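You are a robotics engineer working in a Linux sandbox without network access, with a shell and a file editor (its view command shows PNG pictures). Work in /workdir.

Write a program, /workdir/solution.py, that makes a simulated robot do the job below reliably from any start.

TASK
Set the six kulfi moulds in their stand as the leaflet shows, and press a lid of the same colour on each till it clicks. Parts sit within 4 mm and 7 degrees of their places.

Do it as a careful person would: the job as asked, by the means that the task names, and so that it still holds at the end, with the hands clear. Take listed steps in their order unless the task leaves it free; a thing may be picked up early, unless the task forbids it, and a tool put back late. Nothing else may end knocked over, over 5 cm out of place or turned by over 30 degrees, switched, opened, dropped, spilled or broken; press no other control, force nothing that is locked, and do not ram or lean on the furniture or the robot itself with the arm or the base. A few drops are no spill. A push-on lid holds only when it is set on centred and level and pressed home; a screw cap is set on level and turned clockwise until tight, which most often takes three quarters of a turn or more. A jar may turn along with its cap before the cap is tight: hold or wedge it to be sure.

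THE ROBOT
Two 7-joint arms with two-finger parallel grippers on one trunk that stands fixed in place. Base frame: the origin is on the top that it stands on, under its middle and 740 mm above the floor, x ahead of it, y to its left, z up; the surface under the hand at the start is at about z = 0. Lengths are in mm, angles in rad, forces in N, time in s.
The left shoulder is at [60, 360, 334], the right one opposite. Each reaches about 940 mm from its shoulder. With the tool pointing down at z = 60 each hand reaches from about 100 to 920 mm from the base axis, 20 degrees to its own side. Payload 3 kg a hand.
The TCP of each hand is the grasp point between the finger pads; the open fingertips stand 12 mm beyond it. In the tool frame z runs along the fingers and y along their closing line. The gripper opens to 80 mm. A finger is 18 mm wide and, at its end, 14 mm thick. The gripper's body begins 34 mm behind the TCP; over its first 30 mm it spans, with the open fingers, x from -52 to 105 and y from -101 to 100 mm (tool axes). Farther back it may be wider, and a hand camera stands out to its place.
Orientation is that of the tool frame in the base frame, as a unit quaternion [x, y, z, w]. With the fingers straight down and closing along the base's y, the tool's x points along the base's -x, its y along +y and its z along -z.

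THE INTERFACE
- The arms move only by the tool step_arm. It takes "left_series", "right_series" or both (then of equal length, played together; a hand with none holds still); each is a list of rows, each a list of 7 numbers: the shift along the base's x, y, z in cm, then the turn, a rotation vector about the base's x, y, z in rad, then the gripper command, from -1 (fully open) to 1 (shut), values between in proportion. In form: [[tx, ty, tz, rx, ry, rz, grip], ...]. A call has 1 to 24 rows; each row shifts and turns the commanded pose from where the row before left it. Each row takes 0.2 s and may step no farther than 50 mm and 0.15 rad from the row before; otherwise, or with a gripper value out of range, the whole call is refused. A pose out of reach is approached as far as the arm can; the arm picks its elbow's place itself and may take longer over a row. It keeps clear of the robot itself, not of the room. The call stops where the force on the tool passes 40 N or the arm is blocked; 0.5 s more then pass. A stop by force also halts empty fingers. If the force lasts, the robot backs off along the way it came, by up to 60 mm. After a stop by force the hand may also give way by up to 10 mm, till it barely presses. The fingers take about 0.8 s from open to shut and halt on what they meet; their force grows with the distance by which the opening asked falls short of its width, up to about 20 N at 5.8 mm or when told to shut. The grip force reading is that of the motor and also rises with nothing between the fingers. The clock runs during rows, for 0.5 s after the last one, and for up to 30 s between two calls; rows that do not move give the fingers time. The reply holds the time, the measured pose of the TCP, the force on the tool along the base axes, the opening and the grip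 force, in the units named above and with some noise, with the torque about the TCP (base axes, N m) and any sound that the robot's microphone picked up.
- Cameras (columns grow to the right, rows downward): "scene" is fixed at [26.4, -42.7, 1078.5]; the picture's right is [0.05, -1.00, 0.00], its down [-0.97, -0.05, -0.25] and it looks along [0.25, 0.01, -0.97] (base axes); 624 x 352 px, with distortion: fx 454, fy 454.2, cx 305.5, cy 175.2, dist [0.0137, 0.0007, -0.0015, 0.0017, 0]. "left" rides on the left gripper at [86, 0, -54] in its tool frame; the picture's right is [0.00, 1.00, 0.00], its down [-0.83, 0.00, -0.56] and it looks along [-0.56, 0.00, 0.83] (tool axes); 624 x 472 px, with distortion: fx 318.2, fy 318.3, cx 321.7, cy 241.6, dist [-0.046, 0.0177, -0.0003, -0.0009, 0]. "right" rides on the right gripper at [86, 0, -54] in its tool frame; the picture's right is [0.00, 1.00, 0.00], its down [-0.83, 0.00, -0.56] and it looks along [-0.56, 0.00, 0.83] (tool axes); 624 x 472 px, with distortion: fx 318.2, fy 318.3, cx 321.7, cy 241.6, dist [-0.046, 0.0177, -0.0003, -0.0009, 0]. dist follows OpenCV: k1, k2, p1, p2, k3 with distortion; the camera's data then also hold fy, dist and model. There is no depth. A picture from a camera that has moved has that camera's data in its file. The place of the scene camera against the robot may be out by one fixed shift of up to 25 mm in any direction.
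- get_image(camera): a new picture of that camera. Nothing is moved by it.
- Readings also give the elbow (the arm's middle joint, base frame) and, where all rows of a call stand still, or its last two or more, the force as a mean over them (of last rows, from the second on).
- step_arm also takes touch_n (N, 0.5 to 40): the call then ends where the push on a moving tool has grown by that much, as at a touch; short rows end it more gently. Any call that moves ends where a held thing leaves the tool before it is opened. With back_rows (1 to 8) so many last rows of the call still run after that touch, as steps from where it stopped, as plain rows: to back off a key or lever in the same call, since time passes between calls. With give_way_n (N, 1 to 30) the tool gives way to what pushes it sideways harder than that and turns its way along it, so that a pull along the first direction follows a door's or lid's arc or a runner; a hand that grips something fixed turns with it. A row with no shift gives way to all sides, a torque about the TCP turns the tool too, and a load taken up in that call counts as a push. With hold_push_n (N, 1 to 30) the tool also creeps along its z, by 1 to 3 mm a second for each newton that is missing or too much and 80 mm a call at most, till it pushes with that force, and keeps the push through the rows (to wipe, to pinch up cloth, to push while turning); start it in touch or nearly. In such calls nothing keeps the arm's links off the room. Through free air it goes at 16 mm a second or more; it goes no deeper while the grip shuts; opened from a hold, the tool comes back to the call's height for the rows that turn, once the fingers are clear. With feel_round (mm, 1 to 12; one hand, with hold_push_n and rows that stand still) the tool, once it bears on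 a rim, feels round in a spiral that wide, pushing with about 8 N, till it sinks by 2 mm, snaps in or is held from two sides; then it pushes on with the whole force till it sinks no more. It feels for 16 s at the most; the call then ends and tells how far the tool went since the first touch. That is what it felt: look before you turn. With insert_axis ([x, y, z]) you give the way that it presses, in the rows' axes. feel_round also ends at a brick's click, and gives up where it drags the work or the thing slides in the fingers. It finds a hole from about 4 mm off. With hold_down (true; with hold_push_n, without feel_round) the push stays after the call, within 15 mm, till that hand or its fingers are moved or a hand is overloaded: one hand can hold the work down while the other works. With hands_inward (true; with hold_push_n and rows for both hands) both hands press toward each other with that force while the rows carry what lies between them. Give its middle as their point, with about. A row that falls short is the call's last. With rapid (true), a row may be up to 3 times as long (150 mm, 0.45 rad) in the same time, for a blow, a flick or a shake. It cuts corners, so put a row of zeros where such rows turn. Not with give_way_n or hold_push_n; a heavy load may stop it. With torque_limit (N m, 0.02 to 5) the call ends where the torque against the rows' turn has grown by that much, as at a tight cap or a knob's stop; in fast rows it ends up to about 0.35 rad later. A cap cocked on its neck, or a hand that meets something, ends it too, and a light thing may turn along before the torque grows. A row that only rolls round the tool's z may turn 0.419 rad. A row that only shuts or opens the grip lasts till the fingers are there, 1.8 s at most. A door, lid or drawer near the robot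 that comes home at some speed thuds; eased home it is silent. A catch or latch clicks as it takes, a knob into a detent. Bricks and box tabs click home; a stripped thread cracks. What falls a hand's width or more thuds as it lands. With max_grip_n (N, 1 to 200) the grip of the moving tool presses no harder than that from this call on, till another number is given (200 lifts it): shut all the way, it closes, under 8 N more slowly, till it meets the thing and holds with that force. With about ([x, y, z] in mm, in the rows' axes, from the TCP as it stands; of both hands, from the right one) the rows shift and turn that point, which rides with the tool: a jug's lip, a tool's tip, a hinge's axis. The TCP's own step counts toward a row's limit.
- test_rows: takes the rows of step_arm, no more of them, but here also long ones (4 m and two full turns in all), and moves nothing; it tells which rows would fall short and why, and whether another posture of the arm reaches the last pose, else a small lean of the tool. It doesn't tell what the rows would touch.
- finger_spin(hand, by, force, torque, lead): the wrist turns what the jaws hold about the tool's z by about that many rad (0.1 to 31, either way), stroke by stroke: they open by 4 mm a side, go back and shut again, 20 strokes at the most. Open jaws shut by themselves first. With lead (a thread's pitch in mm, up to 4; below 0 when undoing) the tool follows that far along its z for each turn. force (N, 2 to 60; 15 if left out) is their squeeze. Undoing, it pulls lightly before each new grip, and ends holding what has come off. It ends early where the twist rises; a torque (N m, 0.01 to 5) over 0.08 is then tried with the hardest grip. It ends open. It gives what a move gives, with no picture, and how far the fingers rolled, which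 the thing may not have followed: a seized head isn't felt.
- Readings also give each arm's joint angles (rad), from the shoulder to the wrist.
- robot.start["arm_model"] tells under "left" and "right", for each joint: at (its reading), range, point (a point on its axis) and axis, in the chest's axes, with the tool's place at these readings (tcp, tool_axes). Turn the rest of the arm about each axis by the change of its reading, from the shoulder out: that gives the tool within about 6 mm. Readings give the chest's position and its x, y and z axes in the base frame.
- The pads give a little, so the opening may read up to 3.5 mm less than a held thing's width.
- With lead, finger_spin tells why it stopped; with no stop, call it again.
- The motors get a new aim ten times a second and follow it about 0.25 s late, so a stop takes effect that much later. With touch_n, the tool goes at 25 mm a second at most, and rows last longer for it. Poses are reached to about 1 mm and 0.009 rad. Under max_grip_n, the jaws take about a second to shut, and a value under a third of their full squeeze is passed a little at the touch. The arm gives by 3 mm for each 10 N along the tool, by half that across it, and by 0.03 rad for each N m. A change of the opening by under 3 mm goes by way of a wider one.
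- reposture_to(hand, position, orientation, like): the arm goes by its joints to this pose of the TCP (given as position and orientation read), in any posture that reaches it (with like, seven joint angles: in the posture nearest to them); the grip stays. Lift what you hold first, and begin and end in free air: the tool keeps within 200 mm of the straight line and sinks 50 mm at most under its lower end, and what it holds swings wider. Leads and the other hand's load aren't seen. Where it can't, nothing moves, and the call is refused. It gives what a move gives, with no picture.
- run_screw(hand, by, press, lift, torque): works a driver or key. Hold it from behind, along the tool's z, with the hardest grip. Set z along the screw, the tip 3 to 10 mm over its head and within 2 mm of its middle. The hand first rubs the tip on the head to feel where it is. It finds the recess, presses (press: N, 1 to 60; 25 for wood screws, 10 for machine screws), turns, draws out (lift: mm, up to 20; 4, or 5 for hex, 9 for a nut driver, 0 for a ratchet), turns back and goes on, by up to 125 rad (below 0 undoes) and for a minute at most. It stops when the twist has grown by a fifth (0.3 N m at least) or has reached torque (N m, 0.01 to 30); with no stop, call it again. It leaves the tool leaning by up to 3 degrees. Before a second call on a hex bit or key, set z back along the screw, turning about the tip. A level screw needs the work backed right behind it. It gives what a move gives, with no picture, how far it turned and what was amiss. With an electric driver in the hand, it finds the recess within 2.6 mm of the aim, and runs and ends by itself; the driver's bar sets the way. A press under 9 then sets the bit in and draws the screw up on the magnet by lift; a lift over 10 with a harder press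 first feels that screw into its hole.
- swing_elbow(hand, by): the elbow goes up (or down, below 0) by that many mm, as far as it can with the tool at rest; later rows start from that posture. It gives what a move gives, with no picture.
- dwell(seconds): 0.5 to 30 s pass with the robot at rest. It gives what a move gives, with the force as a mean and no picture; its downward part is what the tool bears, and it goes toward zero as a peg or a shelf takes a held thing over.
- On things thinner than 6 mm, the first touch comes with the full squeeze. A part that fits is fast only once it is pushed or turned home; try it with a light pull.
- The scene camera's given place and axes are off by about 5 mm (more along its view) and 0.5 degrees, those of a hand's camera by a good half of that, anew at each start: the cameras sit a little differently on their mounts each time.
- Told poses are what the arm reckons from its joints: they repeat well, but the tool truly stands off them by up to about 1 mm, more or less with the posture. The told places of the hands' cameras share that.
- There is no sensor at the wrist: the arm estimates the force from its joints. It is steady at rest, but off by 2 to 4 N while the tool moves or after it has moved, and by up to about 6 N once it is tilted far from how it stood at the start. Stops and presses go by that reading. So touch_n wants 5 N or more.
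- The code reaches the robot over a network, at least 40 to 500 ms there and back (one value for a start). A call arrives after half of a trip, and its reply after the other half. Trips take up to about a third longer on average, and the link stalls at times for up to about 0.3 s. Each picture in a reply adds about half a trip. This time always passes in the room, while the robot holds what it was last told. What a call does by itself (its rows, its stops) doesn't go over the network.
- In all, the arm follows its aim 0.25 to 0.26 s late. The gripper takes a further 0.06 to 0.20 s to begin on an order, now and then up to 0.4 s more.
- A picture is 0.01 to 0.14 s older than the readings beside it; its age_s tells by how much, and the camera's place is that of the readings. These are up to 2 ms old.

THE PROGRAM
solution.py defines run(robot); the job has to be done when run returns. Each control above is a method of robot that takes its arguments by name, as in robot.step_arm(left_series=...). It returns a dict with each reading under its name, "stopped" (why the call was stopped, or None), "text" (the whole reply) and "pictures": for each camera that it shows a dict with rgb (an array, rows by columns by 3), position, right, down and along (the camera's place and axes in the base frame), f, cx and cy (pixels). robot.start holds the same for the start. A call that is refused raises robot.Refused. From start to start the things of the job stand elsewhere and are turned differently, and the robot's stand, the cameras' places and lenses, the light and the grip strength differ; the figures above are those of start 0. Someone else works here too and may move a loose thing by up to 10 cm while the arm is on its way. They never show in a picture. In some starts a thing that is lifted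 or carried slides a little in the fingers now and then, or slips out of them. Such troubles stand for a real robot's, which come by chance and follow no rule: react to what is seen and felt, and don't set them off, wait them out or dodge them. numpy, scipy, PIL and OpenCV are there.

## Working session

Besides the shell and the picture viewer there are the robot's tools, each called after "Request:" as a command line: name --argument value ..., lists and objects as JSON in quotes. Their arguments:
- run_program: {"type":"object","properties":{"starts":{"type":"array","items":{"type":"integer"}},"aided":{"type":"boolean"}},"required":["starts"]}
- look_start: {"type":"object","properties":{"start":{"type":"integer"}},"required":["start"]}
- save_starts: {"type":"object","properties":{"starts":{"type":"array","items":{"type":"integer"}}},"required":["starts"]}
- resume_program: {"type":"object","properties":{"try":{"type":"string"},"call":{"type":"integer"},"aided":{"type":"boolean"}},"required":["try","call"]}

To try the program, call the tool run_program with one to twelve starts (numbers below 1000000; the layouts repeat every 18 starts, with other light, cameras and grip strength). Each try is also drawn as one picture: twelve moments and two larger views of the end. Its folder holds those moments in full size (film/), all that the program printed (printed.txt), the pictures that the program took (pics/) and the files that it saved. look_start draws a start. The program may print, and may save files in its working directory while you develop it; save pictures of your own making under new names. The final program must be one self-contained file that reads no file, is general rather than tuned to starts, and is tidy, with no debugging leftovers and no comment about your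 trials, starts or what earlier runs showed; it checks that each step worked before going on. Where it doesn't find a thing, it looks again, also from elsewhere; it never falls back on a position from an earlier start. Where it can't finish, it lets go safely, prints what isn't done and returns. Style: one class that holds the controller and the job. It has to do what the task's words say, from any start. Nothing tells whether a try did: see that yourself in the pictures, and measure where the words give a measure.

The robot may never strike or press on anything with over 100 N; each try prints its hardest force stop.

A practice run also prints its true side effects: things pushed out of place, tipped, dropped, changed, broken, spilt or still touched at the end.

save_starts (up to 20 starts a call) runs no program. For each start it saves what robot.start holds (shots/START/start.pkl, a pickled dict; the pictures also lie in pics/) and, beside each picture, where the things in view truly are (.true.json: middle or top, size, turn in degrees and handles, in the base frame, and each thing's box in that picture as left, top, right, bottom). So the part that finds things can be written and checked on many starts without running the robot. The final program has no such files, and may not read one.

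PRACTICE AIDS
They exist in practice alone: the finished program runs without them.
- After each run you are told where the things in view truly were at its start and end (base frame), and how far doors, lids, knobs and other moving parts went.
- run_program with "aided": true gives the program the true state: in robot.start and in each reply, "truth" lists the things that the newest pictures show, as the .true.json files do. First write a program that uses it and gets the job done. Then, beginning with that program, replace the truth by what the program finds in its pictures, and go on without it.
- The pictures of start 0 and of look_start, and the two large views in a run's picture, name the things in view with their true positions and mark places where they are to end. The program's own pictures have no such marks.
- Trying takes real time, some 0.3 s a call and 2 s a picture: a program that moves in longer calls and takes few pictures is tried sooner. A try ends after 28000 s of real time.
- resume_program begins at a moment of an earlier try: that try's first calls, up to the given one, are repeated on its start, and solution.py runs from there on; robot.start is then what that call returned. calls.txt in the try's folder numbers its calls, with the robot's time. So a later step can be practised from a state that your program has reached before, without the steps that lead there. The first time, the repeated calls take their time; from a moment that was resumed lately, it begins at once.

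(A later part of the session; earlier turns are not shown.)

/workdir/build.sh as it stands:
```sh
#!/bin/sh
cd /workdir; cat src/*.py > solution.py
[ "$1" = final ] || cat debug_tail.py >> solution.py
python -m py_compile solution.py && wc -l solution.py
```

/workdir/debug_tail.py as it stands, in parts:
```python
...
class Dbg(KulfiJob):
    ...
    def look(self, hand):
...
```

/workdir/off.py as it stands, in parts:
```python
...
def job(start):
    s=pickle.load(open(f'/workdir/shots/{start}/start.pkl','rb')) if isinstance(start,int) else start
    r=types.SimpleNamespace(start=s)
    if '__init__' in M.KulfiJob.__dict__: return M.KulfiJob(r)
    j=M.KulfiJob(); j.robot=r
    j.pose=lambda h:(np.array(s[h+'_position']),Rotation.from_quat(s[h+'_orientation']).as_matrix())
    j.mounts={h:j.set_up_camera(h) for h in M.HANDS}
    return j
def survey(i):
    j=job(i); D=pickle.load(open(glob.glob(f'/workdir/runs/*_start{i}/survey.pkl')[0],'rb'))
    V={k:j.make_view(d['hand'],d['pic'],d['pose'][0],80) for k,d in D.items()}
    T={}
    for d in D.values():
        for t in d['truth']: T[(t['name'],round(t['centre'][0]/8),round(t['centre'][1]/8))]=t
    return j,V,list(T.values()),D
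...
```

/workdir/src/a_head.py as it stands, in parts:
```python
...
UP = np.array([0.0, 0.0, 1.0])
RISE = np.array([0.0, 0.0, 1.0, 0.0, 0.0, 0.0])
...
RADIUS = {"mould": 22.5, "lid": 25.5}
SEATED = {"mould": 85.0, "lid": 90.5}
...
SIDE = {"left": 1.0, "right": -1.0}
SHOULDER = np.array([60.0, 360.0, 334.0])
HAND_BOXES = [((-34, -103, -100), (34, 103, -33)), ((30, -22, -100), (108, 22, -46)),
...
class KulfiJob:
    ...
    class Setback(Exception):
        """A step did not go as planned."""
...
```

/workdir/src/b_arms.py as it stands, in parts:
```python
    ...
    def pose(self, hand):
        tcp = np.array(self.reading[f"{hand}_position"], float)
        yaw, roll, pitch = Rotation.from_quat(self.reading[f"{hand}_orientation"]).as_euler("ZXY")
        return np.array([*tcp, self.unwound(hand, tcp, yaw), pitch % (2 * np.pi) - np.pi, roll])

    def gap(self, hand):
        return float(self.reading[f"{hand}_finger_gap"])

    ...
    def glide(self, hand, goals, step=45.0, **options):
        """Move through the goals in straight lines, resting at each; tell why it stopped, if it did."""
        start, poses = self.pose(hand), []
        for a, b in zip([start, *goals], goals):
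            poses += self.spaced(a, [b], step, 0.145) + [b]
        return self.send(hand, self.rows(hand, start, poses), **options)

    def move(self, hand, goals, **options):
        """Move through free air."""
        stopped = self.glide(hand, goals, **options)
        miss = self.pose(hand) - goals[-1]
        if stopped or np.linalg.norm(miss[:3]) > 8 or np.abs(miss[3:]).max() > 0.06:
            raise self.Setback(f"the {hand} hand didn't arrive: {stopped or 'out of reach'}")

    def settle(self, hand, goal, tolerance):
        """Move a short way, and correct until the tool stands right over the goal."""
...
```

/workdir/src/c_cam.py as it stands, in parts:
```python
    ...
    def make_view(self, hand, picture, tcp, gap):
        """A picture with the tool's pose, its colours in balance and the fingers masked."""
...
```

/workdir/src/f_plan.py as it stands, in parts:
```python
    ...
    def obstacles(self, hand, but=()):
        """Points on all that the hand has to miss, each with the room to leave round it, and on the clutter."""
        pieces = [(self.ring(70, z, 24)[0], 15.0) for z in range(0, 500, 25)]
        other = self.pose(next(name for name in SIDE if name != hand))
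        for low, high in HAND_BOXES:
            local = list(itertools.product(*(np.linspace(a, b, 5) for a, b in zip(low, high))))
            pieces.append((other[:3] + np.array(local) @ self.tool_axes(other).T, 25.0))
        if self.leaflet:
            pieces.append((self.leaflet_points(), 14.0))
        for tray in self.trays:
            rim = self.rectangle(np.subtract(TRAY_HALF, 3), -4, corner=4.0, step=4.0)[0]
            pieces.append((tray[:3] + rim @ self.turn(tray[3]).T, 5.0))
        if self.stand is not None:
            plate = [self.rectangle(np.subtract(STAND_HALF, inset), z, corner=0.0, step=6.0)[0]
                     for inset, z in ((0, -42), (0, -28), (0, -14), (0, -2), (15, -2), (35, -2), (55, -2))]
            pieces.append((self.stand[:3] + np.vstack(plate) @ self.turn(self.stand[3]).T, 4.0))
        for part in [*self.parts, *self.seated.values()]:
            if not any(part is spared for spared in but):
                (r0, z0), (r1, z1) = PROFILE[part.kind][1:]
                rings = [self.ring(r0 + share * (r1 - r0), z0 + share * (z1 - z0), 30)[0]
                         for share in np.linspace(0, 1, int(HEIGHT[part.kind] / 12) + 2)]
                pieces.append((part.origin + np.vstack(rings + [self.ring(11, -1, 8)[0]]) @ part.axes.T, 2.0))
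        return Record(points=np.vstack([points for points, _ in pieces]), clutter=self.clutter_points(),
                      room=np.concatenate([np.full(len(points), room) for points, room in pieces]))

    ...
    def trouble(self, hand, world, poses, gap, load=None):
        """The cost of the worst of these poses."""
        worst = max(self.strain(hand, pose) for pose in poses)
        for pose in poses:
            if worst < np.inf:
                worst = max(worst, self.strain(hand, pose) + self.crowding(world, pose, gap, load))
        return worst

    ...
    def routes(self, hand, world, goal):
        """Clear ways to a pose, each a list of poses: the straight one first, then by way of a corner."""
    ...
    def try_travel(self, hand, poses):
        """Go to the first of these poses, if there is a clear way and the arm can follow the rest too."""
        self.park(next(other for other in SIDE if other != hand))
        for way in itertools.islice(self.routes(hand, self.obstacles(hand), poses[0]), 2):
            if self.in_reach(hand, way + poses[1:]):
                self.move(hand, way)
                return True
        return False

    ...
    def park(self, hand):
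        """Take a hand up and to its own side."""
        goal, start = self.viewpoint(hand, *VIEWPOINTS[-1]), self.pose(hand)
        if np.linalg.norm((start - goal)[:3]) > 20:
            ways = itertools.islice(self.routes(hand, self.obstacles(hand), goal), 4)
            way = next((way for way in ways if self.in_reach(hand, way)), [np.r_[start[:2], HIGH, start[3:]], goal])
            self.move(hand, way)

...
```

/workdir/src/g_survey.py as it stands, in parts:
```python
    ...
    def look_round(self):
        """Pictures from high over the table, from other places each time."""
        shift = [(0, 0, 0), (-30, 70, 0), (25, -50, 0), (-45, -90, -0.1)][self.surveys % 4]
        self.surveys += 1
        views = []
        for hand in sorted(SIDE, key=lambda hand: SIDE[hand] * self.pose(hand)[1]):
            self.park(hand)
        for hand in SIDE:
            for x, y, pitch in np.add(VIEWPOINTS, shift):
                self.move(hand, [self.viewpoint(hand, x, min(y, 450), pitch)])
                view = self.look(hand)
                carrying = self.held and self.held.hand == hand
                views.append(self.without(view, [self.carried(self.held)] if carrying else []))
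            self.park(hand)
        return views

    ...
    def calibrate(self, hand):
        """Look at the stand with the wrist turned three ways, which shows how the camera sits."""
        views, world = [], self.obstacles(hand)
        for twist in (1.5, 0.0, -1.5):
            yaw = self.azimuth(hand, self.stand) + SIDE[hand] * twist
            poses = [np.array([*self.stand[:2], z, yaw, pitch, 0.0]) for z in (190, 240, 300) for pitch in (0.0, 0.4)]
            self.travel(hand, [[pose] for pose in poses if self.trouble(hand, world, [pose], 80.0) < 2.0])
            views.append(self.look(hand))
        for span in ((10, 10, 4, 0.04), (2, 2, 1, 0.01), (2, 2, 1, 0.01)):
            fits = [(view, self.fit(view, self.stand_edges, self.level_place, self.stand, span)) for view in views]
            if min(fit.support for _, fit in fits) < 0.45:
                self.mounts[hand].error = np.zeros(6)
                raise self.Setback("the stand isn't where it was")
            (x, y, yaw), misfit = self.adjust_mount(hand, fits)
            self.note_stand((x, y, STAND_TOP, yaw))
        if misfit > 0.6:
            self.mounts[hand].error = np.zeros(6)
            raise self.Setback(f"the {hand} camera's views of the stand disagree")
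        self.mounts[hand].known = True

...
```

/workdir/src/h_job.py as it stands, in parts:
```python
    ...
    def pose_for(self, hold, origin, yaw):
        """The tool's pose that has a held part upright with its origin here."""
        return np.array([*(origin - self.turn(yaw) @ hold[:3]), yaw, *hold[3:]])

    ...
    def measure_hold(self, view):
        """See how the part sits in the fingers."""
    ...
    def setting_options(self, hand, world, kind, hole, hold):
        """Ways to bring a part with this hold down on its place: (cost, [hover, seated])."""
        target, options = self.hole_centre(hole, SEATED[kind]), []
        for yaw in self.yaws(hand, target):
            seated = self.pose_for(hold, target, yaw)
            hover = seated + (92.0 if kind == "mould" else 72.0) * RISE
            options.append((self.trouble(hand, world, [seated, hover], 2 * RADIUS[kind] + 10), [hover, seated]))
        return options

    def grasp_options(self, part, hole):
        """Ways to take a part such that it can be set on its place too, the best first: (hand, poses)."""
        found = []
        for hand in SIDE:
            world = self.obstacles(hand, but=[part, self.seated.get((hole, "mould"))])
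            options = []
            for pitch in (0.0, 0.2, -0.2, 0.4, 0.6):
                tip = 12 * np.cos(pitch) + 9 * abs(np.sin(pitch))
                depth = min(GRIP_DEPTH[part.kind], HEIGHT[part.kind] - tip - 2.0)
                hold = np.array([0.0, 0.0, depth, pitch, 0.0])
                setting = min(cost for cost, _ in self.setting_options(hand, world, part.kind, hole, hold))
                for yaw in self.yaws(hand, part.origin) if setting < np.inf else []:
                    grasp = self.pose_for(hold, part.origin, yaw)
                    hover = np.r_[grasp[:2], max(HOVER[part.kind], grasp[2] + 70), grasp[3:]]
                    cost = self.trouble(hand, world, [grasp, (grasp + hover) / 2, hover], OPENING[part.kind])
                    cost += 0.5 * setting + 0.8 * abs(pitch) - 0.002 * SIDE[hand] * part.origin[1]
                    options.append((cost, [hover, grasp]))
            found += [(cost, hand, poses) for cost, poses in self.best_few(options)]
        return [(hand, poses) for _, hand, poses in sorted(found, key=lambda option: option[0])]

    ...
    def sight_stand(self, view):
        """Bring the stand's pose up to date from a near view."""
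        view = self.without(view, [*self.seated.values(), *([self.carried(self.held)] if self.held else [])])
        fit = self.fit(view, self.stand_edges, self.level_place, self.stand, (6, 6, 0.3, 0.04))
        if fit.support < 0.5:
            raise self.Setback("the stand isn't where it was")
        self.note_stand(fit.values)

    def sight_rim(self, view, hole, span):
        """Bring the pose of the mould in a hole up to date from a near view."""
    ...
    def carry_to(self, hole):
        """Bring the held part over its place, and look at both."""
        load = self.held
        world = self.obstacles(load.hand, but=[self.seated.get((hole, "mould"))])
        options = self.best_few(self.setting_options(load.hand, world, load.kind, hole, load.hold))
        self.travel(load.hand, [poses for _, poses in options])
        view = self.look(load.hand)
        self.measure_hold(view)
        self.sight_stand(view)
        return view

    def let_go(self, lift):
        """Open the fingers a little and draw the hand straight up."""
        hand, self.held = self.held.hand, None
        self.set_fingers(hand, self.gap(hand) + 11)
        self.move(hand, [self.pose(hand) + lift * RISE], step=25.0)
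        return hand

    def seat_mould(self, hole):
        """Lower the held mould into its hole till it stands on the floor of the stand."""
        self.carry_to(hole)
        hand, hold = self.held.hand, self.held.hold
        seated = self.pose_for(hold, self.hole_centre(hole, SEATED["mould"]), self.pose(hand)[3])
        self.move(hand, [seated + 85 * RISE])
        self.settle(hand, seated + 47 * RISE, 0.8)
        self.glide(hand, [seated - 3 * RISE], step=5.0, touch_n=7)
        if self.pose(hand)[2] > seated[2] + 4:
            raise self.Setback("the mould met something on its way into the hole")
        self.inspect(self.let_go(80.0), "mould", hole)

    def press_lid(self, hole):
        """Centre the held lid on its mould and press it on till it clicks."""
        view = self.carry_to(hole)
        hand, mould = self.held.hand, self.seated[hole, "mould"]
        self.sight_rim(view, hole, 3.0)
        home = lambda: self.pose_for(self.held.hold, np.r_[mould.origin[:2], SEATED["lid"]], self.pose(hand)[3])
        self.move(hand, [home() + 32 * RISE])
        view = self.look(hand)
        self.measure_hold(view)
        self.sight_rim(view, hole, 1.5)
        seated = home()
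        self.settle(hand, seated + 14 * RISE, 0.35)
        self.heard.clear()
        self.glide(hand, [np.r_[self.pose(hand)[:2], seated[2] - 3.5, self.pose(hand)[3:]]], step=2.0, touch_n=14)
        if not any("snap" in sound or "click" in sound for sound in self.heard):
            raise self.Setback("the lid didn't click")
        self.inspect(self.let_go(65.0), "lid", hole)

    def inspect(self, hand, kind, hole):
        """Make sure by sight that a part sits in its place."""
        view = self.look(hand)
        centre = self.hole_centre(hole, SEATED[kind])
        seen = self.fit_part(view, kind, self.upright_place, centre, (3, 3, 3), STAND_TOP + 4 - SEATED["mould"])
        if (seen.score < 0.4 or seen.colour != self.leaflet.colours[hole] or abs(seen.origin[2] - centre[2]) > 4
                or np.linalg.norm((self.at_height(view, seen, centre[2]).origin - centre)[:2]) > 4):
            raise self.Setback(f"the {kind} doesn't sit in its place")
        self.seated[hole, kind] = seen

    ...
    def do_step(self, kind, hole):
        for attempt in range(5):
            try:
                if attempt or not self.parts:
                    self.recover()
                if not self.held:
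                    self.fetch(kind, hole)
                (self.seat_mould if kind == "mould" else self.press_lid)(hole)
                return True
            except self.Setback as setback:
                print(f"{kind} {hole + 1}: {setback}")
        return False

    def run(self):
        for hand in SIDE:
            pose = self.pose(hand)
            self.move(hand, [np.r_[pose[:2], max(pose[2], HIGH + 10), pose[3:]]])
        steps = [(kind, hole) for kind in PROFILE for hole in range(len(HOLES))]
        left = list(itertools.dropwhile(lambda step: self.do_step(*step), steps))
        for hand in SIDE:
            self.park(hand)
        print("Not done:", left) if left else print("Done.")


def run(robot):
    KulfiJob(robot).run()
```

```bash
cd /workdir/runs/007_start0 && grep -n "survey\|====\|not in reach" log.txt | cut -c1-170 | head -50; awk '/step \(.mould., 4\)/,/survey/' log.txt | cut -c1-220 | head -30;  awk '/step \(.lid., 0\)/,/survey/' log.txt | cut -c1-220 | head -36
```

```text
3:[   3.0] ==== step ('mould', 0)
35:[  52.5] survey 53 [] [] [array([-1.38,  0.06, -0.1 ,  1.38, -4.57,  0.06]), array([0., 0., 0., 0., 0., 0.])]
68:[ 105.9] survey 67 [('mould', 'pink', [319.0, 196.0, 81.0]), ('mould', 'pink', [402.0, 275.0, 82.0]), ('lid', 'green', [534.0, -269.0, 18.0]), ('mould', 'yellow', [319
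94:[ 141.0] ==== step ('mould', 1)
95:[ 141.0] not in reach right [[221.52938334045686, 290.28594728750204, 165.0, 0.4546618700597097, 0.0, 0.0], [221.52938334045686, 290.28594728750204, 67.72192881863783,
96:[ 141.0] not in reach right [[294.9, -75.6, 165.0, 0.8798972405515038, 0.0018090934786592072, 0.0008515726135229773], [221.52938334045686, 290.28594728750204, 165.0, 0
97:[ 141.0] not in reach right [[221.52938334045686, 290.28594728750204, 165.0, -0.06893690553858911, 0.0, 0.0], [221.52938334045686, 290.28594728750204, 67.7219288186378
98:[ 141.0] not in reach right [[294.9, -75.6, 165.0, 0.8798972405515038, 0.0018090934786592072, 0.0008515726135229773], [221.52938334045686, 290.28594728750204, 165.0, -
99:[ 141.0] not in reach right [[221.52938334045686, 290.28594728750204, 165.0, 2.723589897652338, 0.0, 0.0], [221.52938334045686, 290.28594728750204, 67.72192881863783, 
100:[ 141.0] not in reach right [[294.9, -75.6, 165.0, 0.8798972405515038, 0.0018090934786592072, 0.0008515726135229773], [221.52938334045686, 290.28594728750204, 165.0, 
126:[ 177.8] ==== step ('mould', 2)
152:[ 211.4] ==== step ('mould', 3)
179:[ 245.2] ==== step ('mould', 4)
215:[ 296.6] survey 59 [('mould', 'pink', [402.0, 275.0, 81.0]), ('mould', 'green', [340.0, 342.0, 81.0]), ('lid', 'pink', [242.0, -303.0, 19.0]), ('lid', 'green', [532.0
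241:[ 336.4] ==== step ('mould', 5)
278:[ 388.2] survey 62 [('mould', 'pink', [389.0, 268.0, 81.0]), ('lid', 'green', [365.0, -252.0, 18.0]), ('lid', 'green', [534.0, -271.0, 18.0]), ('lid', 'pink', [240.0,
312:[ 449.2] survey 56 [('mould', 'pink', [376.0, 263.0, 80.0]), ('lid', 'pink', [242.0, -304.0, 19.0]), ('lid', 'pink', [366.0, -433.0, 19.0]), ('lid', 'green', [534.0, 
338:[ 490.4] ==== step ('lid', 0)
339:[ 490.4] not in reach left [[241.739991434216, -303.6610134292561, 120.0, -0.08177411330200046, 0.0, 0.0], [241.739991434216, -303.6610134292561, 17.035934398654252, 
340:[ 490.4] not in reach left [[241.739991434216, -303.6610134292561, 152.9, -0.08177411330200046, 0.0, 0.0], [241.739991434216, -303.6610134292561, 120.0, -0.0817741133
341:[ 490.4] not in reach left [[241.739991434216, -303.6610134292561, 120.0, -3.0488338416923604, 0.0, 0.0], [241.739991434216, -303.6610134292561, 17.035934398654252, -
342:[ 490.4] not in reach left [[241.739991434216, -303.6610134292561, 152.9, -3.0488338416923604, 0.0, 0.0], [241.739991434216, -303.6610134292561, 120.0, -3.04883384169
343:[ 490.4] not in reach left [[241.739991434216, -303.6610134292561, 120.0, 0.09275881189743251, -0.2, 0.0], [241.739991434216, -303.6610134292561, 18.084757309904703, 
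344:[ 490.4] not in reach left [[241.739991434216, -303.6610134292561, 152.9, 0.09275881189743251, -0.2, 0.0], [241.739991434216, -303.6610134292561, 120.0, 0.09275881189
345:[ 490.4] not in reach left [[241.739991434216, -303.6610134292561, 120.0, -3.0488338416923604, 0.2, 0.0], [241.739991434216, -303.6610134292561, 18.084757309904703, -
346:[ 490.4] not in reach left [[241.739991434216, -303.6610134292561, 152.9, -3.0488338416923604, 0.2, 0.0], [241.739991434216, -303.6610134292561, 120.0, -3.04883384169
347:[ 490.4] not in reach left [[290.0, 1.827797314148782, 152.9, -1.486095394247568, -0.20387785652815582, -0.0058246080840891334], [290.0, 1.827797314148782, 152.9, -3.
395:[ 555.2] survey 82 [('lid', 'green', [533.0, -271.0, 18.0]), ('lid', 'green', [366.0, -253.0, 18.0]), ('lid', 'yellow', [212.0, -183.0, 19.0]), ('lid', 'pink', [364.0
438:[ 603.8] survey 102 [('lid', 'pink', [364.0, -433.0, 18.0]), ('lid', 'green', [365.0, -252.0, 18.0]), ('lid', 'yellow', [212.0, -182.0, 19.0]), ('lid', 'green', [533.
476:[ 653.2] survey 93 [('lid', 'green', [534.0, -271.0, 18.0]), ('lid', 'green', [365.0, -252.0, 18.0]), ('lid', 'yellow', [571.0, -349.0, 18.0]), ('lid', 'pink', [364.0
510:[ 696.5] survey 63 [('lid', 'pink', [364.0, -433.0, 18.0]), ('lid', 'green', [534.0, -271.0, 19.0]), ('lid', 'green', [365.0, -253.0, 19.0]), ('lid', 'yellow', [212.0
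[ 245.2] ==== step ('mould', 4)
[ 249.9] send left 10 {} [342.4  340.1  165.2   -0.76   0.4   -0.  ] F [-1.3, -1.2, -1.0] gap 64.0  
[ 249.9] look 39 left
[ 249.9]     truth green kulfi mould [342.0, 342.0, 43.0] [4.0, 82.0] tilt 0
[ 249.9]     sight mould green [341.99 342.2   82.89]  sup 0.94 score 0.94 seen 1.00
[ 252.3] send left 3 {} [342.6  341.9   98.2   -0.76   0.4    0.  ] F [-1.0, 3.5, 1.3] gap 64.0  
[ 254.6] send left 2 {'touch_n': 9} [341.7  342.2   69.8   -0.77   0.4   -0.01] F [-2.3, -0.2, -0.4] gap 64.0  
[ 254.6] look 40 left
[ 254.6]     truth green kulfi mould [342.0, 342.0, 43.0] [4.0, 82.0] tilt 0
[ 254.6]     sight mould green [342.41 342.43  82.66]  sup 0.70 score 0.70 seen 0.98
[ 257.5] send left 1 {} [341.7  342.2   69.8   -0.77   0.4   -0.01] F [-2.5, 0.0, -0.4] gap 44.5  
[ 259.9] send left 5 {} [342.3  342.   165.    -0.77   0.4   -0.  ] F [-1.1, 1.7, 0.4] gap 0.0  stopped in row 5 (left hand): the held thing left the tool; the commanded pose is now the measured one
[ 261.7] send left 1 {} [342.3  342.   165.    -0.77   0.4   -0.  ] F [-1.0, 1.8, 0.6] gap 60.5  
[ 263.1] send left 2 {} [341.9  341.9  175.4   -0.77   0.4   -0.  ] F [-1.8, 2.6, -0.1] gap 60.5  
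[ 264.5] send right 1 {} [ 389.9 -420.   349.4    0.     0.6    0. ] F [-0.4, -0.7, -0.7] gap 64.4  
[ 267.7] send left 8 {} [390.7 420.2 350.1   0.    0.6  -0. ] F [-2.7, 0.9, -0.9] gap 60.5  
[ 269.8] send left 6 {} [504.9  280.1  350.     0.     0.25   0.  ] F [-1.5, 2.4, -0.6] gap 60.5  
[ 269.8] look 41 left
[ 273.1] send left 8 {} [474.5    9.3  349.9   -0.     0.15  -0.01] F [-2.7, 2.7, -0.9] gap 60.5  
[ 273.1] look 42 left
[ 275.8] send left 5 {} [425.5  90.6 350.6   0.    0.6   0. ] F [-2.4, 2.1, 0.2] gap 60.5  
[ 275.8] look 43 left
[ 279.2] send left 8 {} [414.7  370.3  349.1   -0.01   0.61  -0.  ] F [-2.2, 1.2, -0.3] gap 60.5  
[ 279.2] look 44 left
[ 282.3] send left 3 {} [390.1 419.5 349.6   0.    0.6   0. ] F [-0.3, 2.6, -0.8] gap 60.5  
[ 284.4] send right 6 {} [ 504.1  -279.6   350.6     0.      0.25    0.  ] F [-1.7, -1.1, -0.2] gap 64.4  
[ 284.4] look 45 right
[ 284.4]     truth green mould lid [535.0, -271.0, 8.0] [0.0, 17.0] tilt 0
[ 287.7] send right 8 {} [475.    -9.4  349.5   -0.     0.15  -0.  ] F [0.5, -1.0, 0.6] gap 64.4  
[ 287.7] look 46 right
[ 490.4] ==== step ('lid', 0)
[ 490.4] not in reach left [[241.739991434216, -303.6610134292561, 120.0, -0.08177411330200046, 0.0, 0.0], [241.739991434216, -303.6610134292561, 17.035934398654252, -0.08177411330200046, 0.0, 0.0]]
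[ 490.4] not in reach left [[241.739991434216, -303.6610134292561, 152.9, -0.08177411330200046, 0.0, 0.0], [241.739991434216, -303.6610134292561, 120.0, -0.08177411330200046, 0.0, 0.0], [241.739991434216, -303.6610134292
[ 490.4] not in reach left [[241.739991434216, -303.6610134292561, 120.0, -3.0488338416923604, 0.0, 0.0], [241.739991434216, -303.6610134292561, 17.035934398654252, -3.0488338416923604, 0.0, 0.0]]
[ 490.4] not in reach left [[241.739991434216, -303.6610134292561, 152.9, -3.0488338416923604, 0.0, 0.0], [241.739991434216, -303.6610134292561, 120.0, -3.0488338416923604, 0.0, 0.0], [241.739991434216, -303.661013429256
[ 490.4] not in reach left [[241.739991434216, -303.6610134292561, 120.0, 0.09275881189743251, -0.2, 0.0], [241.739991434216, -303.6610134292561, 18.084757309904703, 0.09275881189743251, -0.2, 0.0]]
[ 490.4] not in reach left [[241.739991434216, -303.6610134292561, 152.9, 0.09275881189743251, -0.2, 0.0], [241.739991434216, -303.6610134292561, 120.0, 0.09275881189743251, -0.2, 0.0], [241.739991434216, -303.6610134292
[ 490.4] not in reach left [[241.739991434216, -303.6610134292561, 120.0, -3.0488338416923604, 0.2, 0.0], [241.739991434216, -303.6610134292561, 18.084757309904703, -3.0488338416923604, 0.2, 0.0]]
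[ 490.4] not in reach left [[241.739991434216, -303.6610134292561, 152.9, -3.0488338416923604, 0.2, 0.0], [241.739991434216, -303.6610134292561, 120.0, -3.0488338416923604, 0.2, 0.0], [241.739991434216, -303.661013429256
[ 490.4] not in reach left [[290.0, 1.827797314148782, 152.9, -1.486095394247568, -0.20387785652815582, -0.0058246080840891334], [290.0, 1.827797314148782, 152.9, -3.2233667668917936, -0.2, 0.0], [241.739991434216, -303.
[ 505.0] send left 17 {} [389.7 420.6 349.2  -0.    0.6  -0. ] F [-2.1, 2.3, 0.3] gap 68.2  
[ 508.0] send right 8 {} [ 241.5  -303.8   120.3     0.13    0.6    -0.  ] F [-0.5, 2.7, 1.3] gap 68.0  
[ 508.0] look 77 right
[ 508.0]     truth pink mould lid [241.0, -303.0, 8.0] [0.0, 17.0] tilt 0
[ 508.0]     sight lid pink [ 241.03 -303.05   18.65]  sup 0.55 score 0.55 seen 1.00
[ 510.4] send right 3 {} [ 241.5  -303.     45.6     0.12    0.6     0.  ] F [-1.5, 0.3, 0.2] gap 68.0  
[ 512.7] send right 2 {'touch_n': 9} [ 241.5  -302.8    16.6     0.13    0.6     0.  ] F [0.0, 0.3, 0.8] gap 68.0  
[ 512.7] look 78 right
[ 512.7]     truth pink mould lid [241.0, -303.0, 8.0] [0.0, 17.0] tilt 0
[ 512.7]     sight lid pink [ 240.77 -302.37   17.38]  sup 0.64 score 0.64 seen 1.00
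[ 515.4] send right 1 {} [ 241.6  -302.7    16.6     0.12    0.6     0.  ] F [0.4, 0.5, 0.8] gap 49.8  
[ 517.5] send right 6 {} [ 241.6  -303.7   119.5     0.12    0.6     0.  ] F [-0.7, 0.8, 0.4] gap 49.8  
[ 520.5] send right 7 {} [296.9  -75.8  163.1    0.01   0.6    0.  ] F [-1.4, -1.1, -0.1] gap 49.7  
[ 520.5] look 79 right
[ 520.5]     truth pink kulfi mould [295.0, -76.0, 46.0] [7.0, 85.0] tilt 0
[ 520.5]     truth pink mould lid [296.0, -75.0, 156.0] [147.0, 164.0] tilt 0
[ 520.5]     measure_hold lid pink [0.09 0.07 0.87 0.61 0.  ] [296.99 -75.73 163.97] sup 0.56 score 0.56 seen 0.69
[ 520.5]     measure_hold lid pink [-2.06  0.14  4.23  0.59 -0.  ] [294.89 -75.69 167.36] sup 0.49 score 0.49 seen 0.66
[ 520.5]     stand [319.05   1.16  46.    -2.32]
[ 520.5]     sight_rim mould None [295.61 -76.87  85.  ]  sup 0.00 score 0.00 seen 0.00
[ 522.7] send left 1 {} [389.7  420.6  349.2   -0.     0.6   -0.01] F [-3.1, 3.2, 0.8] gap 78.3  
[ 524.1] send right 2 {} [296.8  -75.5  175.3    0.01   0.6    0.  ] F [-0.4, -0.3, -1.3] gap 49.7  
[ 527.6] send right 10 {} [ 390.3  -420.2   349.5     0.01    0.6     0.  ] F [-1.4, -0.3, 0.0] gap 49.5  
[ 529.4] send left 4 {} [450.5  399.9  350.9    0.     0.26   0.  ] F [-1.6, 0.8, 0.0] gap 78.3  
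[ 529.4] look 80 left
[ 532.9] send left 8 {} [419.4  129.6  350.    -0.     0.15   0.  ] F [-1.4, 2.4, 0.8] gap 78.3  
```

```bash
cd /workdir/runs/007_start0 && awk '/step \(.mould., 5\)/,/step \(.lid., 0\)/' log.txt | grep -v "350\.\|349\.\|look\|351\." | cut -c1-200 | head -50; ls; ls film | head -20
```

```text
[ 336.4] ==== step ('mould', 5)
[ 341.2] send left 8 {} [401.3  274.6  165.2   -0.24   0.     0.  ] F [-3.1, -1.8, 0.7] gap 64.1  
[ 341.2]     truth pink kulfi mould [401.0, 275.0, 43.0] [4.0, 82.0] tilt 0
[ 341.2]     sight mould pink [401.41 275.14  83.09]  sup 0.82 score 0.82 seen 1.00
[ 343.6] send left 3 {} [402.5  275.4   97.7   -0.24  -0.    -0.  ] F [-1.2, 1.1, 0.7] gap 64.1  
[ 345.9] send left 2 {'touch_n': 9} [402.   275.3   69.9   -0.24  -0.    -0.  ] F [-1.1, 0.7, 1.0] gap 64.1  
[ 345.9]     truth pink kulfi mould [401.0, 275.0, 43.0] [4.0, 82.0] tilt 0
[ 345.9]     sight mould pink [401.85 275.58  82.72]  sup 0.65 score 0.65 seen 1.00
[ 348.6] send left 1 {} [402.   274.8   69.9   -0.24   0.     0.01] F [-0.1, 0.9, 0.9] gap 43.8  
[ 353.1] send left 1 {} [402.2  275.1  165.1   -0.24   0.     0.01] F [-2.7, 0.6, 0.4] gap 59.5  
[ 354.6] send left 2 {} [402.2  275.1  175.2   -0.24   0.     0.01] F [-1.9, 0.7, 0.7] gap 59.5  
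[ 379.0]     truth yellow kulfi mould [395.0, 29.0, 46.0] [7.0, 85.0] tilt 0
[ 381.8]     truth green kulfi mould [344.0, -24.0, 46.0] [7.0, 85.0] tilt 0
[ 388.2]     stand [318.94   1.5   46.    -2.32]
[ 405.2] send left 23 {} [388.4  268.5  165.    -2.37  -0.2   -0.  ] F [-1.5, 1.4, 0.5] gap 63.6  
[ 405.2]     truth pink kulfi mould [389.0, 268.0, 43.0] [4.0, 82.0] tilt 0
[ 405.2]     sight mould pink [389.84 268.67  83.05]  sup 0.76 score 0.76 seen 1.00
[ 407.5] send left 3 {} [389.2  268.    98.8   -2.36  -0.2    0.  ] F [-1.8, 0.4, 0.5] gap 63.6  
[ 409.8] send left 2 {'touch_n': 9} [388.5  267.6   69.3   -2.37  -0.2   -0.  ] F [-2.7, 2.7, 1.5] gap 63.6  
[ 409.8]     truth pink kulfi mould [389.0, 268.0, 43.0] [4.0, 82.0] tilt 0
[ 409.8]     sight mould pink [389.57 268.41  82.64]  sup 0.66 score 0.66 seen 1.00
[ 412.5] send left 1 {} [388.5  267.5   69.3   -2.37  -0.2   -0.  ] F [-2.3, 2.2, 1.8] gap 43.3  
[ 415.2] send left 5 {} [388.6  267.4  165.4   -2.37  -0.2   -0.  ] F [-1.3, 1.1, -2.2] gap 0.0  stopped in row 5 (left hand): the held thing left the tool; the commanded pose is now the measured one
[ 417.0] send left 1 {} [388.6  267.4  165.4   -2.37  -0.2   -0.  ] F [-1.0, 1.0, -2.4] gap 60.5  
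[ 418.4] send left 2 {} [388.2  267.6  174.7   -2.37  -0.2   -0.  ] F [-2.5, 0.6, -0.1] gap 60.5  
[ 449.2]     truth pink mould lid [364.0, -434.0, 8.0] [0.0, 17.0] tilt 0
[ 449.2]     stand [319.07   0.61  46.    -2.32]
[ 449.2] survey 56 [('mould', 'pink', [376.0, 263.0, 80.0]), ('lid', 'pink', [242.0, -304.0, 19.0]), ('lid', 'pink', [366.0, -433.0, 19.0]), ('lid', 'green', [534.0, -271.0, 19.0]), ('lid', 'green', [
[ 466.6] send left 26 {} [375.   262.6  164.8   -2.74  -0.2   -0.  ] F [-1.8, 2.3, 0.4] gap 64.4  
[ 466.6]     truth pink kulfi mould [376.0, 265.0, 43.0] [4.0, 82.0] tilt 0
[ 466.6]     sight mould pink [376.11 264.64  82.98]  sup 0.83 score 0.83 seen 1.00
[ 468.9] send left 3 {} [375.5  264.    97.9   -2.74  -0.2    0.  ] F [-2.0, 1.0, 0.6] gap 64.4  
[ 471.3] send left 2 {'touch_n': 9} [375.3  264.4   70.1   -2.74  -0.19   0.  ] F [-1.7, 1.9, 1.3] gap 64.4  
[ 471.3]     truth pink kulfi mould [376.0, 265.0, 43.0] [4.0, 82.0] tilt 0
[ 471.3]     sight mould pink [376.45 264.56  82.73]  sup 0.65 score 0.65 seen 1.00
[ 474.1] send left 1 {} [375.   264.4   70.    -2.74  -0.2   -0.  ] F [-1.1, 2.5, 1.5] gap 43.2  
[ 476.1] send left 5 {} [374.8  264.9  165.1   -2.74  -0.2   -0.  ] F [-3.6, 0.0, -2.8] gap 43.2  
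[ 479.7] send left 10 {} [342.7   79.2  165.3   -1.49  -0.21   0.  ] F [-2.8, 1.8, -1.1] gap 43.2  
[ 479.7]     truth pink kulfi mould [343.0, 80.0, 138.0] [99.0, 178.0] tilt 0
[ 479.7]     measure_hold mould pink [ 0.27  0.29 12.37 -0.2  -0.  ] [342.95  79.02 177.67] sup 0.83 score 0.83 seen 0.69
[ 479.7]     measure_hold mould pink [ 0.31  0.19 12.37 -0.2  -0.  ] [342.82  78.96 177.68] sup 0.82 score 0.82 seen 0.69
[ 479.7]     stand [319.28   0.97  46.    -2.33]
[ 482.0] send left 2 {} [341.8   78.4  157.7   -1.49  -0.2    0.  ] F [-1.7, 1.9, 0.4] gap 43.2  
[ 483.8] send left 4 {} [342.7   78.5  119.3   -1.48  -0.19   0.  ] F [-1.4, 1.7, -1.5] gap 43.2  
[ 487.0] send left 11 {'touch_n': 7} [341.6   78.3   72.8   -1.49  -0.2   -0.01] F [-1.7, 0.4, 0.0] gap 43.2  stopped in row 11 (left hand): the force on the tool changed by as much as was asked; the 
[ 488.4] send left 1 {} [341.7   78.3   72.7   -1.49  -0.2   -0.01] F [-1.8, 0.6, 0.8] gap 54.2  
[ 490.4] send left 5 {} [341.7   78.2  152.9   -1.49  -0.2   -0.01] F [-0.6, 1.7, -0.6] gap 54.2  
[ 490.4]     truth pink kulfi mould [341.0, 79.0, 46.0] [7.0, 85.0] tilt 0
[ 490.4]     inspect mould pink [341.4   79.97  86.27]  sup 0.91 score 0.91 seen 1.00
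[ 490.4] ==== step ('lid', 0)
calls.txt
film
film.png
log.txt
pics
printed.txt
solution.py
view001.pkl
view002.pkl
view003.pkl
view004.pkl
view005.pkl
view006.pkl
view007.pkl
view008.pkl
view009.pkl
view010.pkl
view011.pkl
view012.pkl
view013.pkl
view014.pkl
view015.pkl
view016.pkl
view017.pkl
view018.pkl
view019.pkl
view020.pkl
view021.pkl
view022.pkl
view023.pkl
view024.pkl
view025.pkl
view026.pkl
view027.pkl
view028.pkl
view029.pkl
view030.pkl
view031.pkl
view032.pkl
view033.pkl
view034.pkl
view035.pkl
view036.pkl
view037.pkl
view038.pkl
view039.pkl
view040.pkl
view041.pkl
view042.pkl
view043.pkl
view044.pkl
view045.pkl
view046.pkl
view047.pkl
view048.pkl
view049.pkl
view050.pkl
view051.pkl
view052.pkl
view053.pkl
view054.pkl
view055.pkl
view056.pkl
view057.pkl
view058.pkl
view059.pkl
view060.pkl
view061.pkl
view062.pkl
view063.pkl
view064.pkl
view065.pkl
view066.pkl
view067.pkl
view068.pkl
view069.pkl
view070.pkl
view071.pkl
view072.pkl
view073.pkl
view074.pkl
view075.pkl
view076.pkl
view077.pkl
view078.pkl
view079.pkl
view080.pkl
view081.pkl
view082.pkl
view083.pkl
view084.pkl
view085.pkl
view086.pkl
view087.pkl
view088.pkl
view089.pkl
view090.pkl
view091.pkl
view092.pkl
view093.pkl
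view094.pkl
view095.pkl
view096.pkl
view097.pkl
view098.pkl
view099.pkl
view100.pkl
view101.pkl
view102.pkl
view103.pkl
view104.pkl
view105.pkl
view106.pkl
view107.pkl
view108.pkl
view109.pkl
view110.pkl
view111.pkl
view112.pkl
view113.pkl
view114.pkl
view115.pkl
view116.pkl
00_0s.png
01_23s.png
02_62s.png
03_87s.png
04_121s.png
05_171s.png
06_220s.png
07_310s.png
08_385s.png
09_484s.png
10_663s.png
11_712s.png
```

View /workdir/runs/007_start0/film.png

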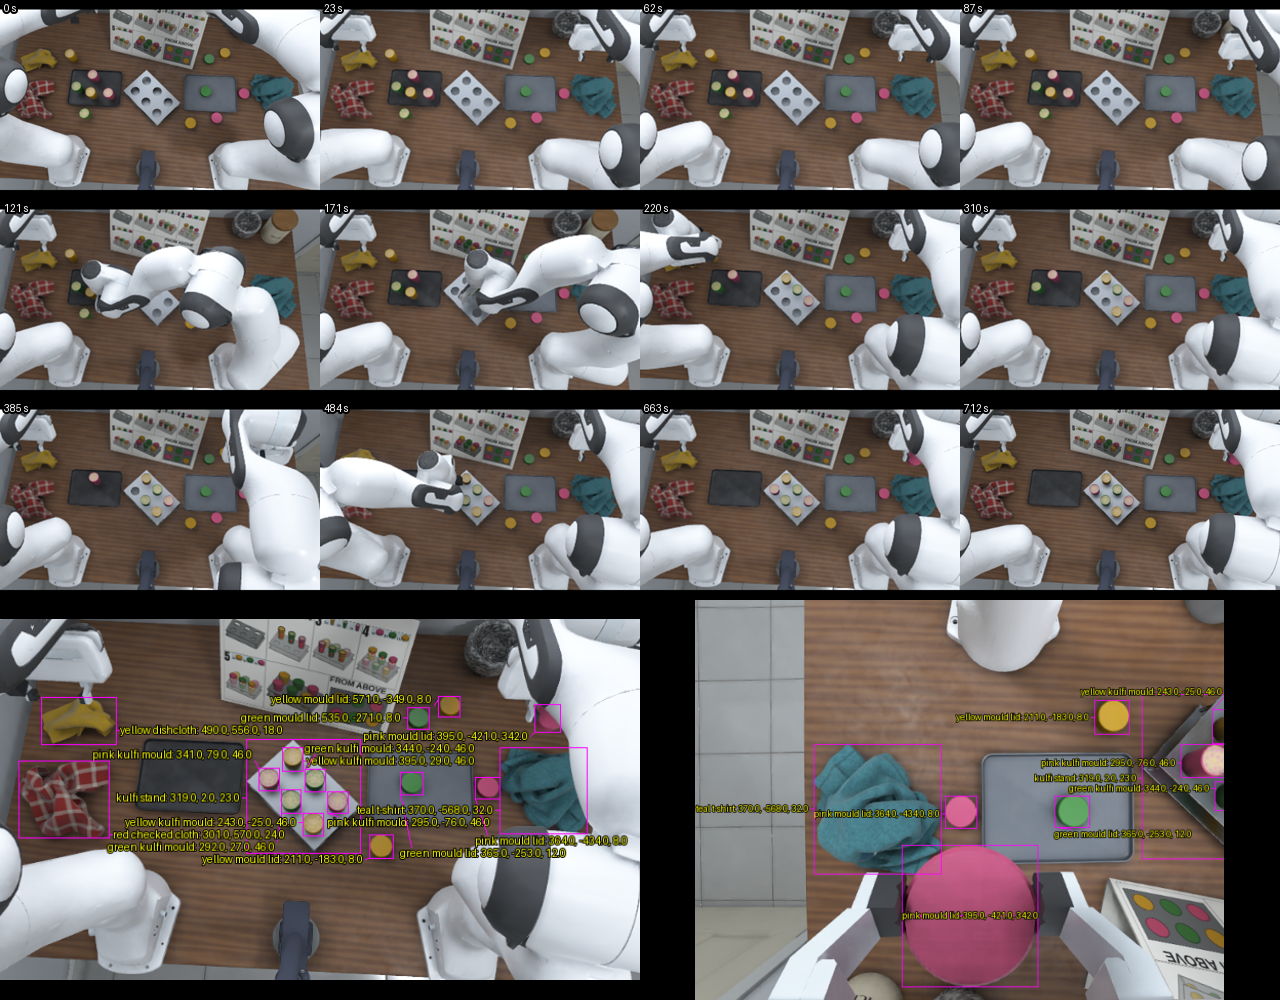

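```bash
cd /workdir && cat >> off.py <<'E'
def load(run,n,j=None):
    d=pickle.load(open(f'/workdir/runs/{run}/view{n:03d}.pkl','rb'))
    if j is None:
        j=job(0)
        for k,v in d['state'].items(): setattr(j,k,v)
    j.reading=d['reading']; h=d['hand']
    v=j.make_view(h,d['pic'],j.pose(h)[:3],j.gap(h)); v.truth=d['truth']
    return j,v
E
cat > t15.py <<'E'
from off import *
import cProfile,pstats
j,_=load('007_start0',41)
views=[load('007_start0',n,j)[1] for n in range(41,49)]
j.look_round=lambda:views
pr=cProfile.Profile(); pr.enable(); j.survey(); pr.disable(); pstats.Stats(pr).sort_stats('cumtime').print_stats(14)
p=[p for p in j.parts if p.kind=='lid'][0]
pr=cProfile.Profile(); pr.enable(); o=j.grasp_options(p,0); w=next(j.routes(o[0][0],j.obstacles(o[0][0]),o[0][1][0])); pr.disable(); pstats.Stats(pr).sort_stats('cumtime').print_stats(10)
E
python t15.py | grep -v "^$" | cut -c1-150
```

```text
         1576467 function calls (1574804 primitive calls) in 11.996 seconds
   Ordered by: cumulative time
   List reduced from 354 to 14 due to restriction <14>
   ncalls  tottime  percall  cumtime  percall filename:lineno(function)
        1    0.001    0.001   11.996   11.996 sol:778(survey)
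        8    0.064    0.008    7.307    0.913 sol:420(find_level)
      592    0.175    0.000    7.000    0.012 sol:403(match)
     1184    6.671    0.006    6.671    0.006 {filter2D}
        1    0.000    0.000    3.805    3.805 sol:751(find_stand)
        1    0.003    0.003    3.565    3.565 sol:505(locate_parts)
        8    0.014    0.002    3.560    0.445 sol:491(find_upright_parts)
      178    0.161    0.001    2.603    0.015 sol:342(fit)
      166    0.004    0.000    2.273    0.014 sol:478(fit_part)
        8    0.010    0.001    1.097    0.137 sol:532(read_leaflet)
      712    0.153    0.000    1.083    0.002 sol:315(edge_lines)
     9269    0.666    0.000    1.073    0.000 sol:214(project)
         344290 function calls (344264 primitive calls) in 1.166 seconds
   Ordered by: cumulative time
   List reduced from 134 to 10 due to restriction <10>
   ncalls  tottime  percall  cumtime  percall filename:lineno(function)
        1    0.003    0.003    1.121    1.121 sol:856(grasp_options)
      600    0.007    0.000    1.075    0.002 sol:659(trouble)
      841    0.435    0.001    0.962    0.001 sol:625(crowding)
       10    0.002    0.000    0.808    0.081 sol:847(setting_options)
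    34861    0.363    0.000    0.363    0.000 {method 'reduce' of 'numpy.ufunc' objects}
     2337    0.038    0.000    0.134    0.000 sol:649(strain)
8791/8773    0.003    0.000    0.088    0.000 {built-in method builtins.max}
     2100    0.002    0.000    0.083    0.000 sol:661(<genexpr>)
     3187    0.053    0.000    0.068    0.000 sol:74(tool_axes)
```

```bash
cd /workdir && python - <<'E'
s=open('src/g_survey.py').read()
s=s.replace('''        views, world = [], self.obstacles(hand)
''','''        self.park(OTHER[hand])
        views, world = [], self.obstacles(hand)
''')
s=s.replace('''        for hand in sorted(SIDE, key=lambda hand: SIDE[hand] * self.pose(hand)[1]):
            self.park(hand)
        for hand in SIDE:
            for x''','''        for hand in sorted(SIDE, key=lambda hand: SIDE[hand] * self.pose(hand)[1]):
            self.park(hand)
        for hand in SIDE:
            for x''')
open('src/g_survey.py','w').write(s)
s=open('src/a_head.py').read()
s=s.replace('SHOULDER = ','OTHER = {"left": "right", "right": "left"}\nSHOULDER = ')
open('src/a_head.py','w').write(s)
s=open('src/f_plan.py').read()
s=s.replace("next(name for name in SIDE if name != hand)","OTHER[hand]").replace("next(other for other in SIDE if other != hand)","OTHER[hand]")
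open('src/f_plan.py','w').write(s)
s=open('src/h_job.py').read()
s=s.replace('''            hover = seated + (92.0 if kind == "mould" else 72.0) * RISE
            options.append((self.trouble(hand, world, [seated, hover], 2 * RADIUS[kind] + 10), [hover, seated]))
''','''            poses = [seated + 92 * RISE, seated]
            if kind == "lid":  # first a little beyond, where the camera sees the rim past the lid
                beyond = (30 + 30 * hold[3]) * np.array([np.cos(yaw), np.sin(yaw), 0, 0, 0, 0])
                poses = [seated + 35 * RISE + beyond, seated + 65 * RISE, seated]
            options.append((self.trouble(hand, world, poses, 2 * RADIUS[kind] + 10), poses))
''').replace("(cost, [hover, seated])","(cost, poses from the first look to the end)")
s=s.replace("0.8 * abs(pitch) - 0.002 * SIDE[hand] * part.origin[1]","0.8 * abs(pitch) + max(0, -SIDE[hand] * part.origin[1]) / 120")
s=s.replace('''        self.measure_hold(view)
        self.sight_stand(view)
        return view''','''        self.measure_hold(view)
        return view''')
s=s.replace('''        self.carry_to(hole)
        hand, hold''','''        self.sight_stand(self.carry_to(hole))
        hand, hold''')
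a=s.index("        view = self.carry_to(hole)\n        hand, mould"); b=s.index("    def inspect(")
s=s[:a]+'''        self.sight_rim(self.carry_to(hole), hole, 4.0)
        hand = self.held.hand
        home = np.r_[self.seated[hole, "mould"].origin[:2], SEATED["lid"]]
        self.move(hand, [self.pose_for(self.held.hold, home + 16 * UP, self.pose(hand)[3])], step=15.0)
        self.measure_hold(self.look(hand))
        seated = self.pose_for(self.held.hold, home, self.pose(hand)[3])
        self.settle(hand, seated + 14 * RISE, 0.35)
        self.heard.clear()
        self.glide(hand, [np.r_[self.pose(hand)[:2], seated[2] - 3.5, self.pose(hand)[3:]]], step=2.0, touch_n=14)
        if not any("snap" in sound or "click" in sound for sound in self.heard):
            raise self.Setback("the lid didn't click")
        self.inspect(self.let_go(65.0), "lid", hole)

'''+s[b:]
s=s.replace("left = list(itertools.dropwhile(lambda step: self.do_step(*step), steps))","left = list(itertools.dropwhile(lambda step: self.do_step(*step), steps))").replace("for attempt in range(5):","for attempt in range(4):")
open('src/h_job.py','w').write(s)
s=open('debug_tail.py').read()
s=s.replace('''def run(robot):
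    t = time.time(); j = Dbg(robot)
    try: j.run()
    finally: print('real', round(time.time() - t), 'sim', j.reading['time_s'], 'views', j.n)''','''class Timed:
    def __init__(s, r): s.r = r; s.t = {}; s.start = r.start; s.Refused = r.Refused
    def __getattr__(s, k):
        def f(**a):
            t = time.time()
            try: return getattr(s.r, k)(**a)
            finally: s.t[k] = round(s.t.get(k, 0) + time.time() - t, 2)
        return f

def run(robot):
    t = time.time(); robot = Timed(robot); j = Dbg(robot)
    try: j.run()
    finally: print('real', round(time.time() - t), robot.t, 'cpu', round(time.process_time()), 'views', j.n)''')
open('debug_tail.py','w').write(s)
E
./build.sh
```

```text
1093 solution.py
```

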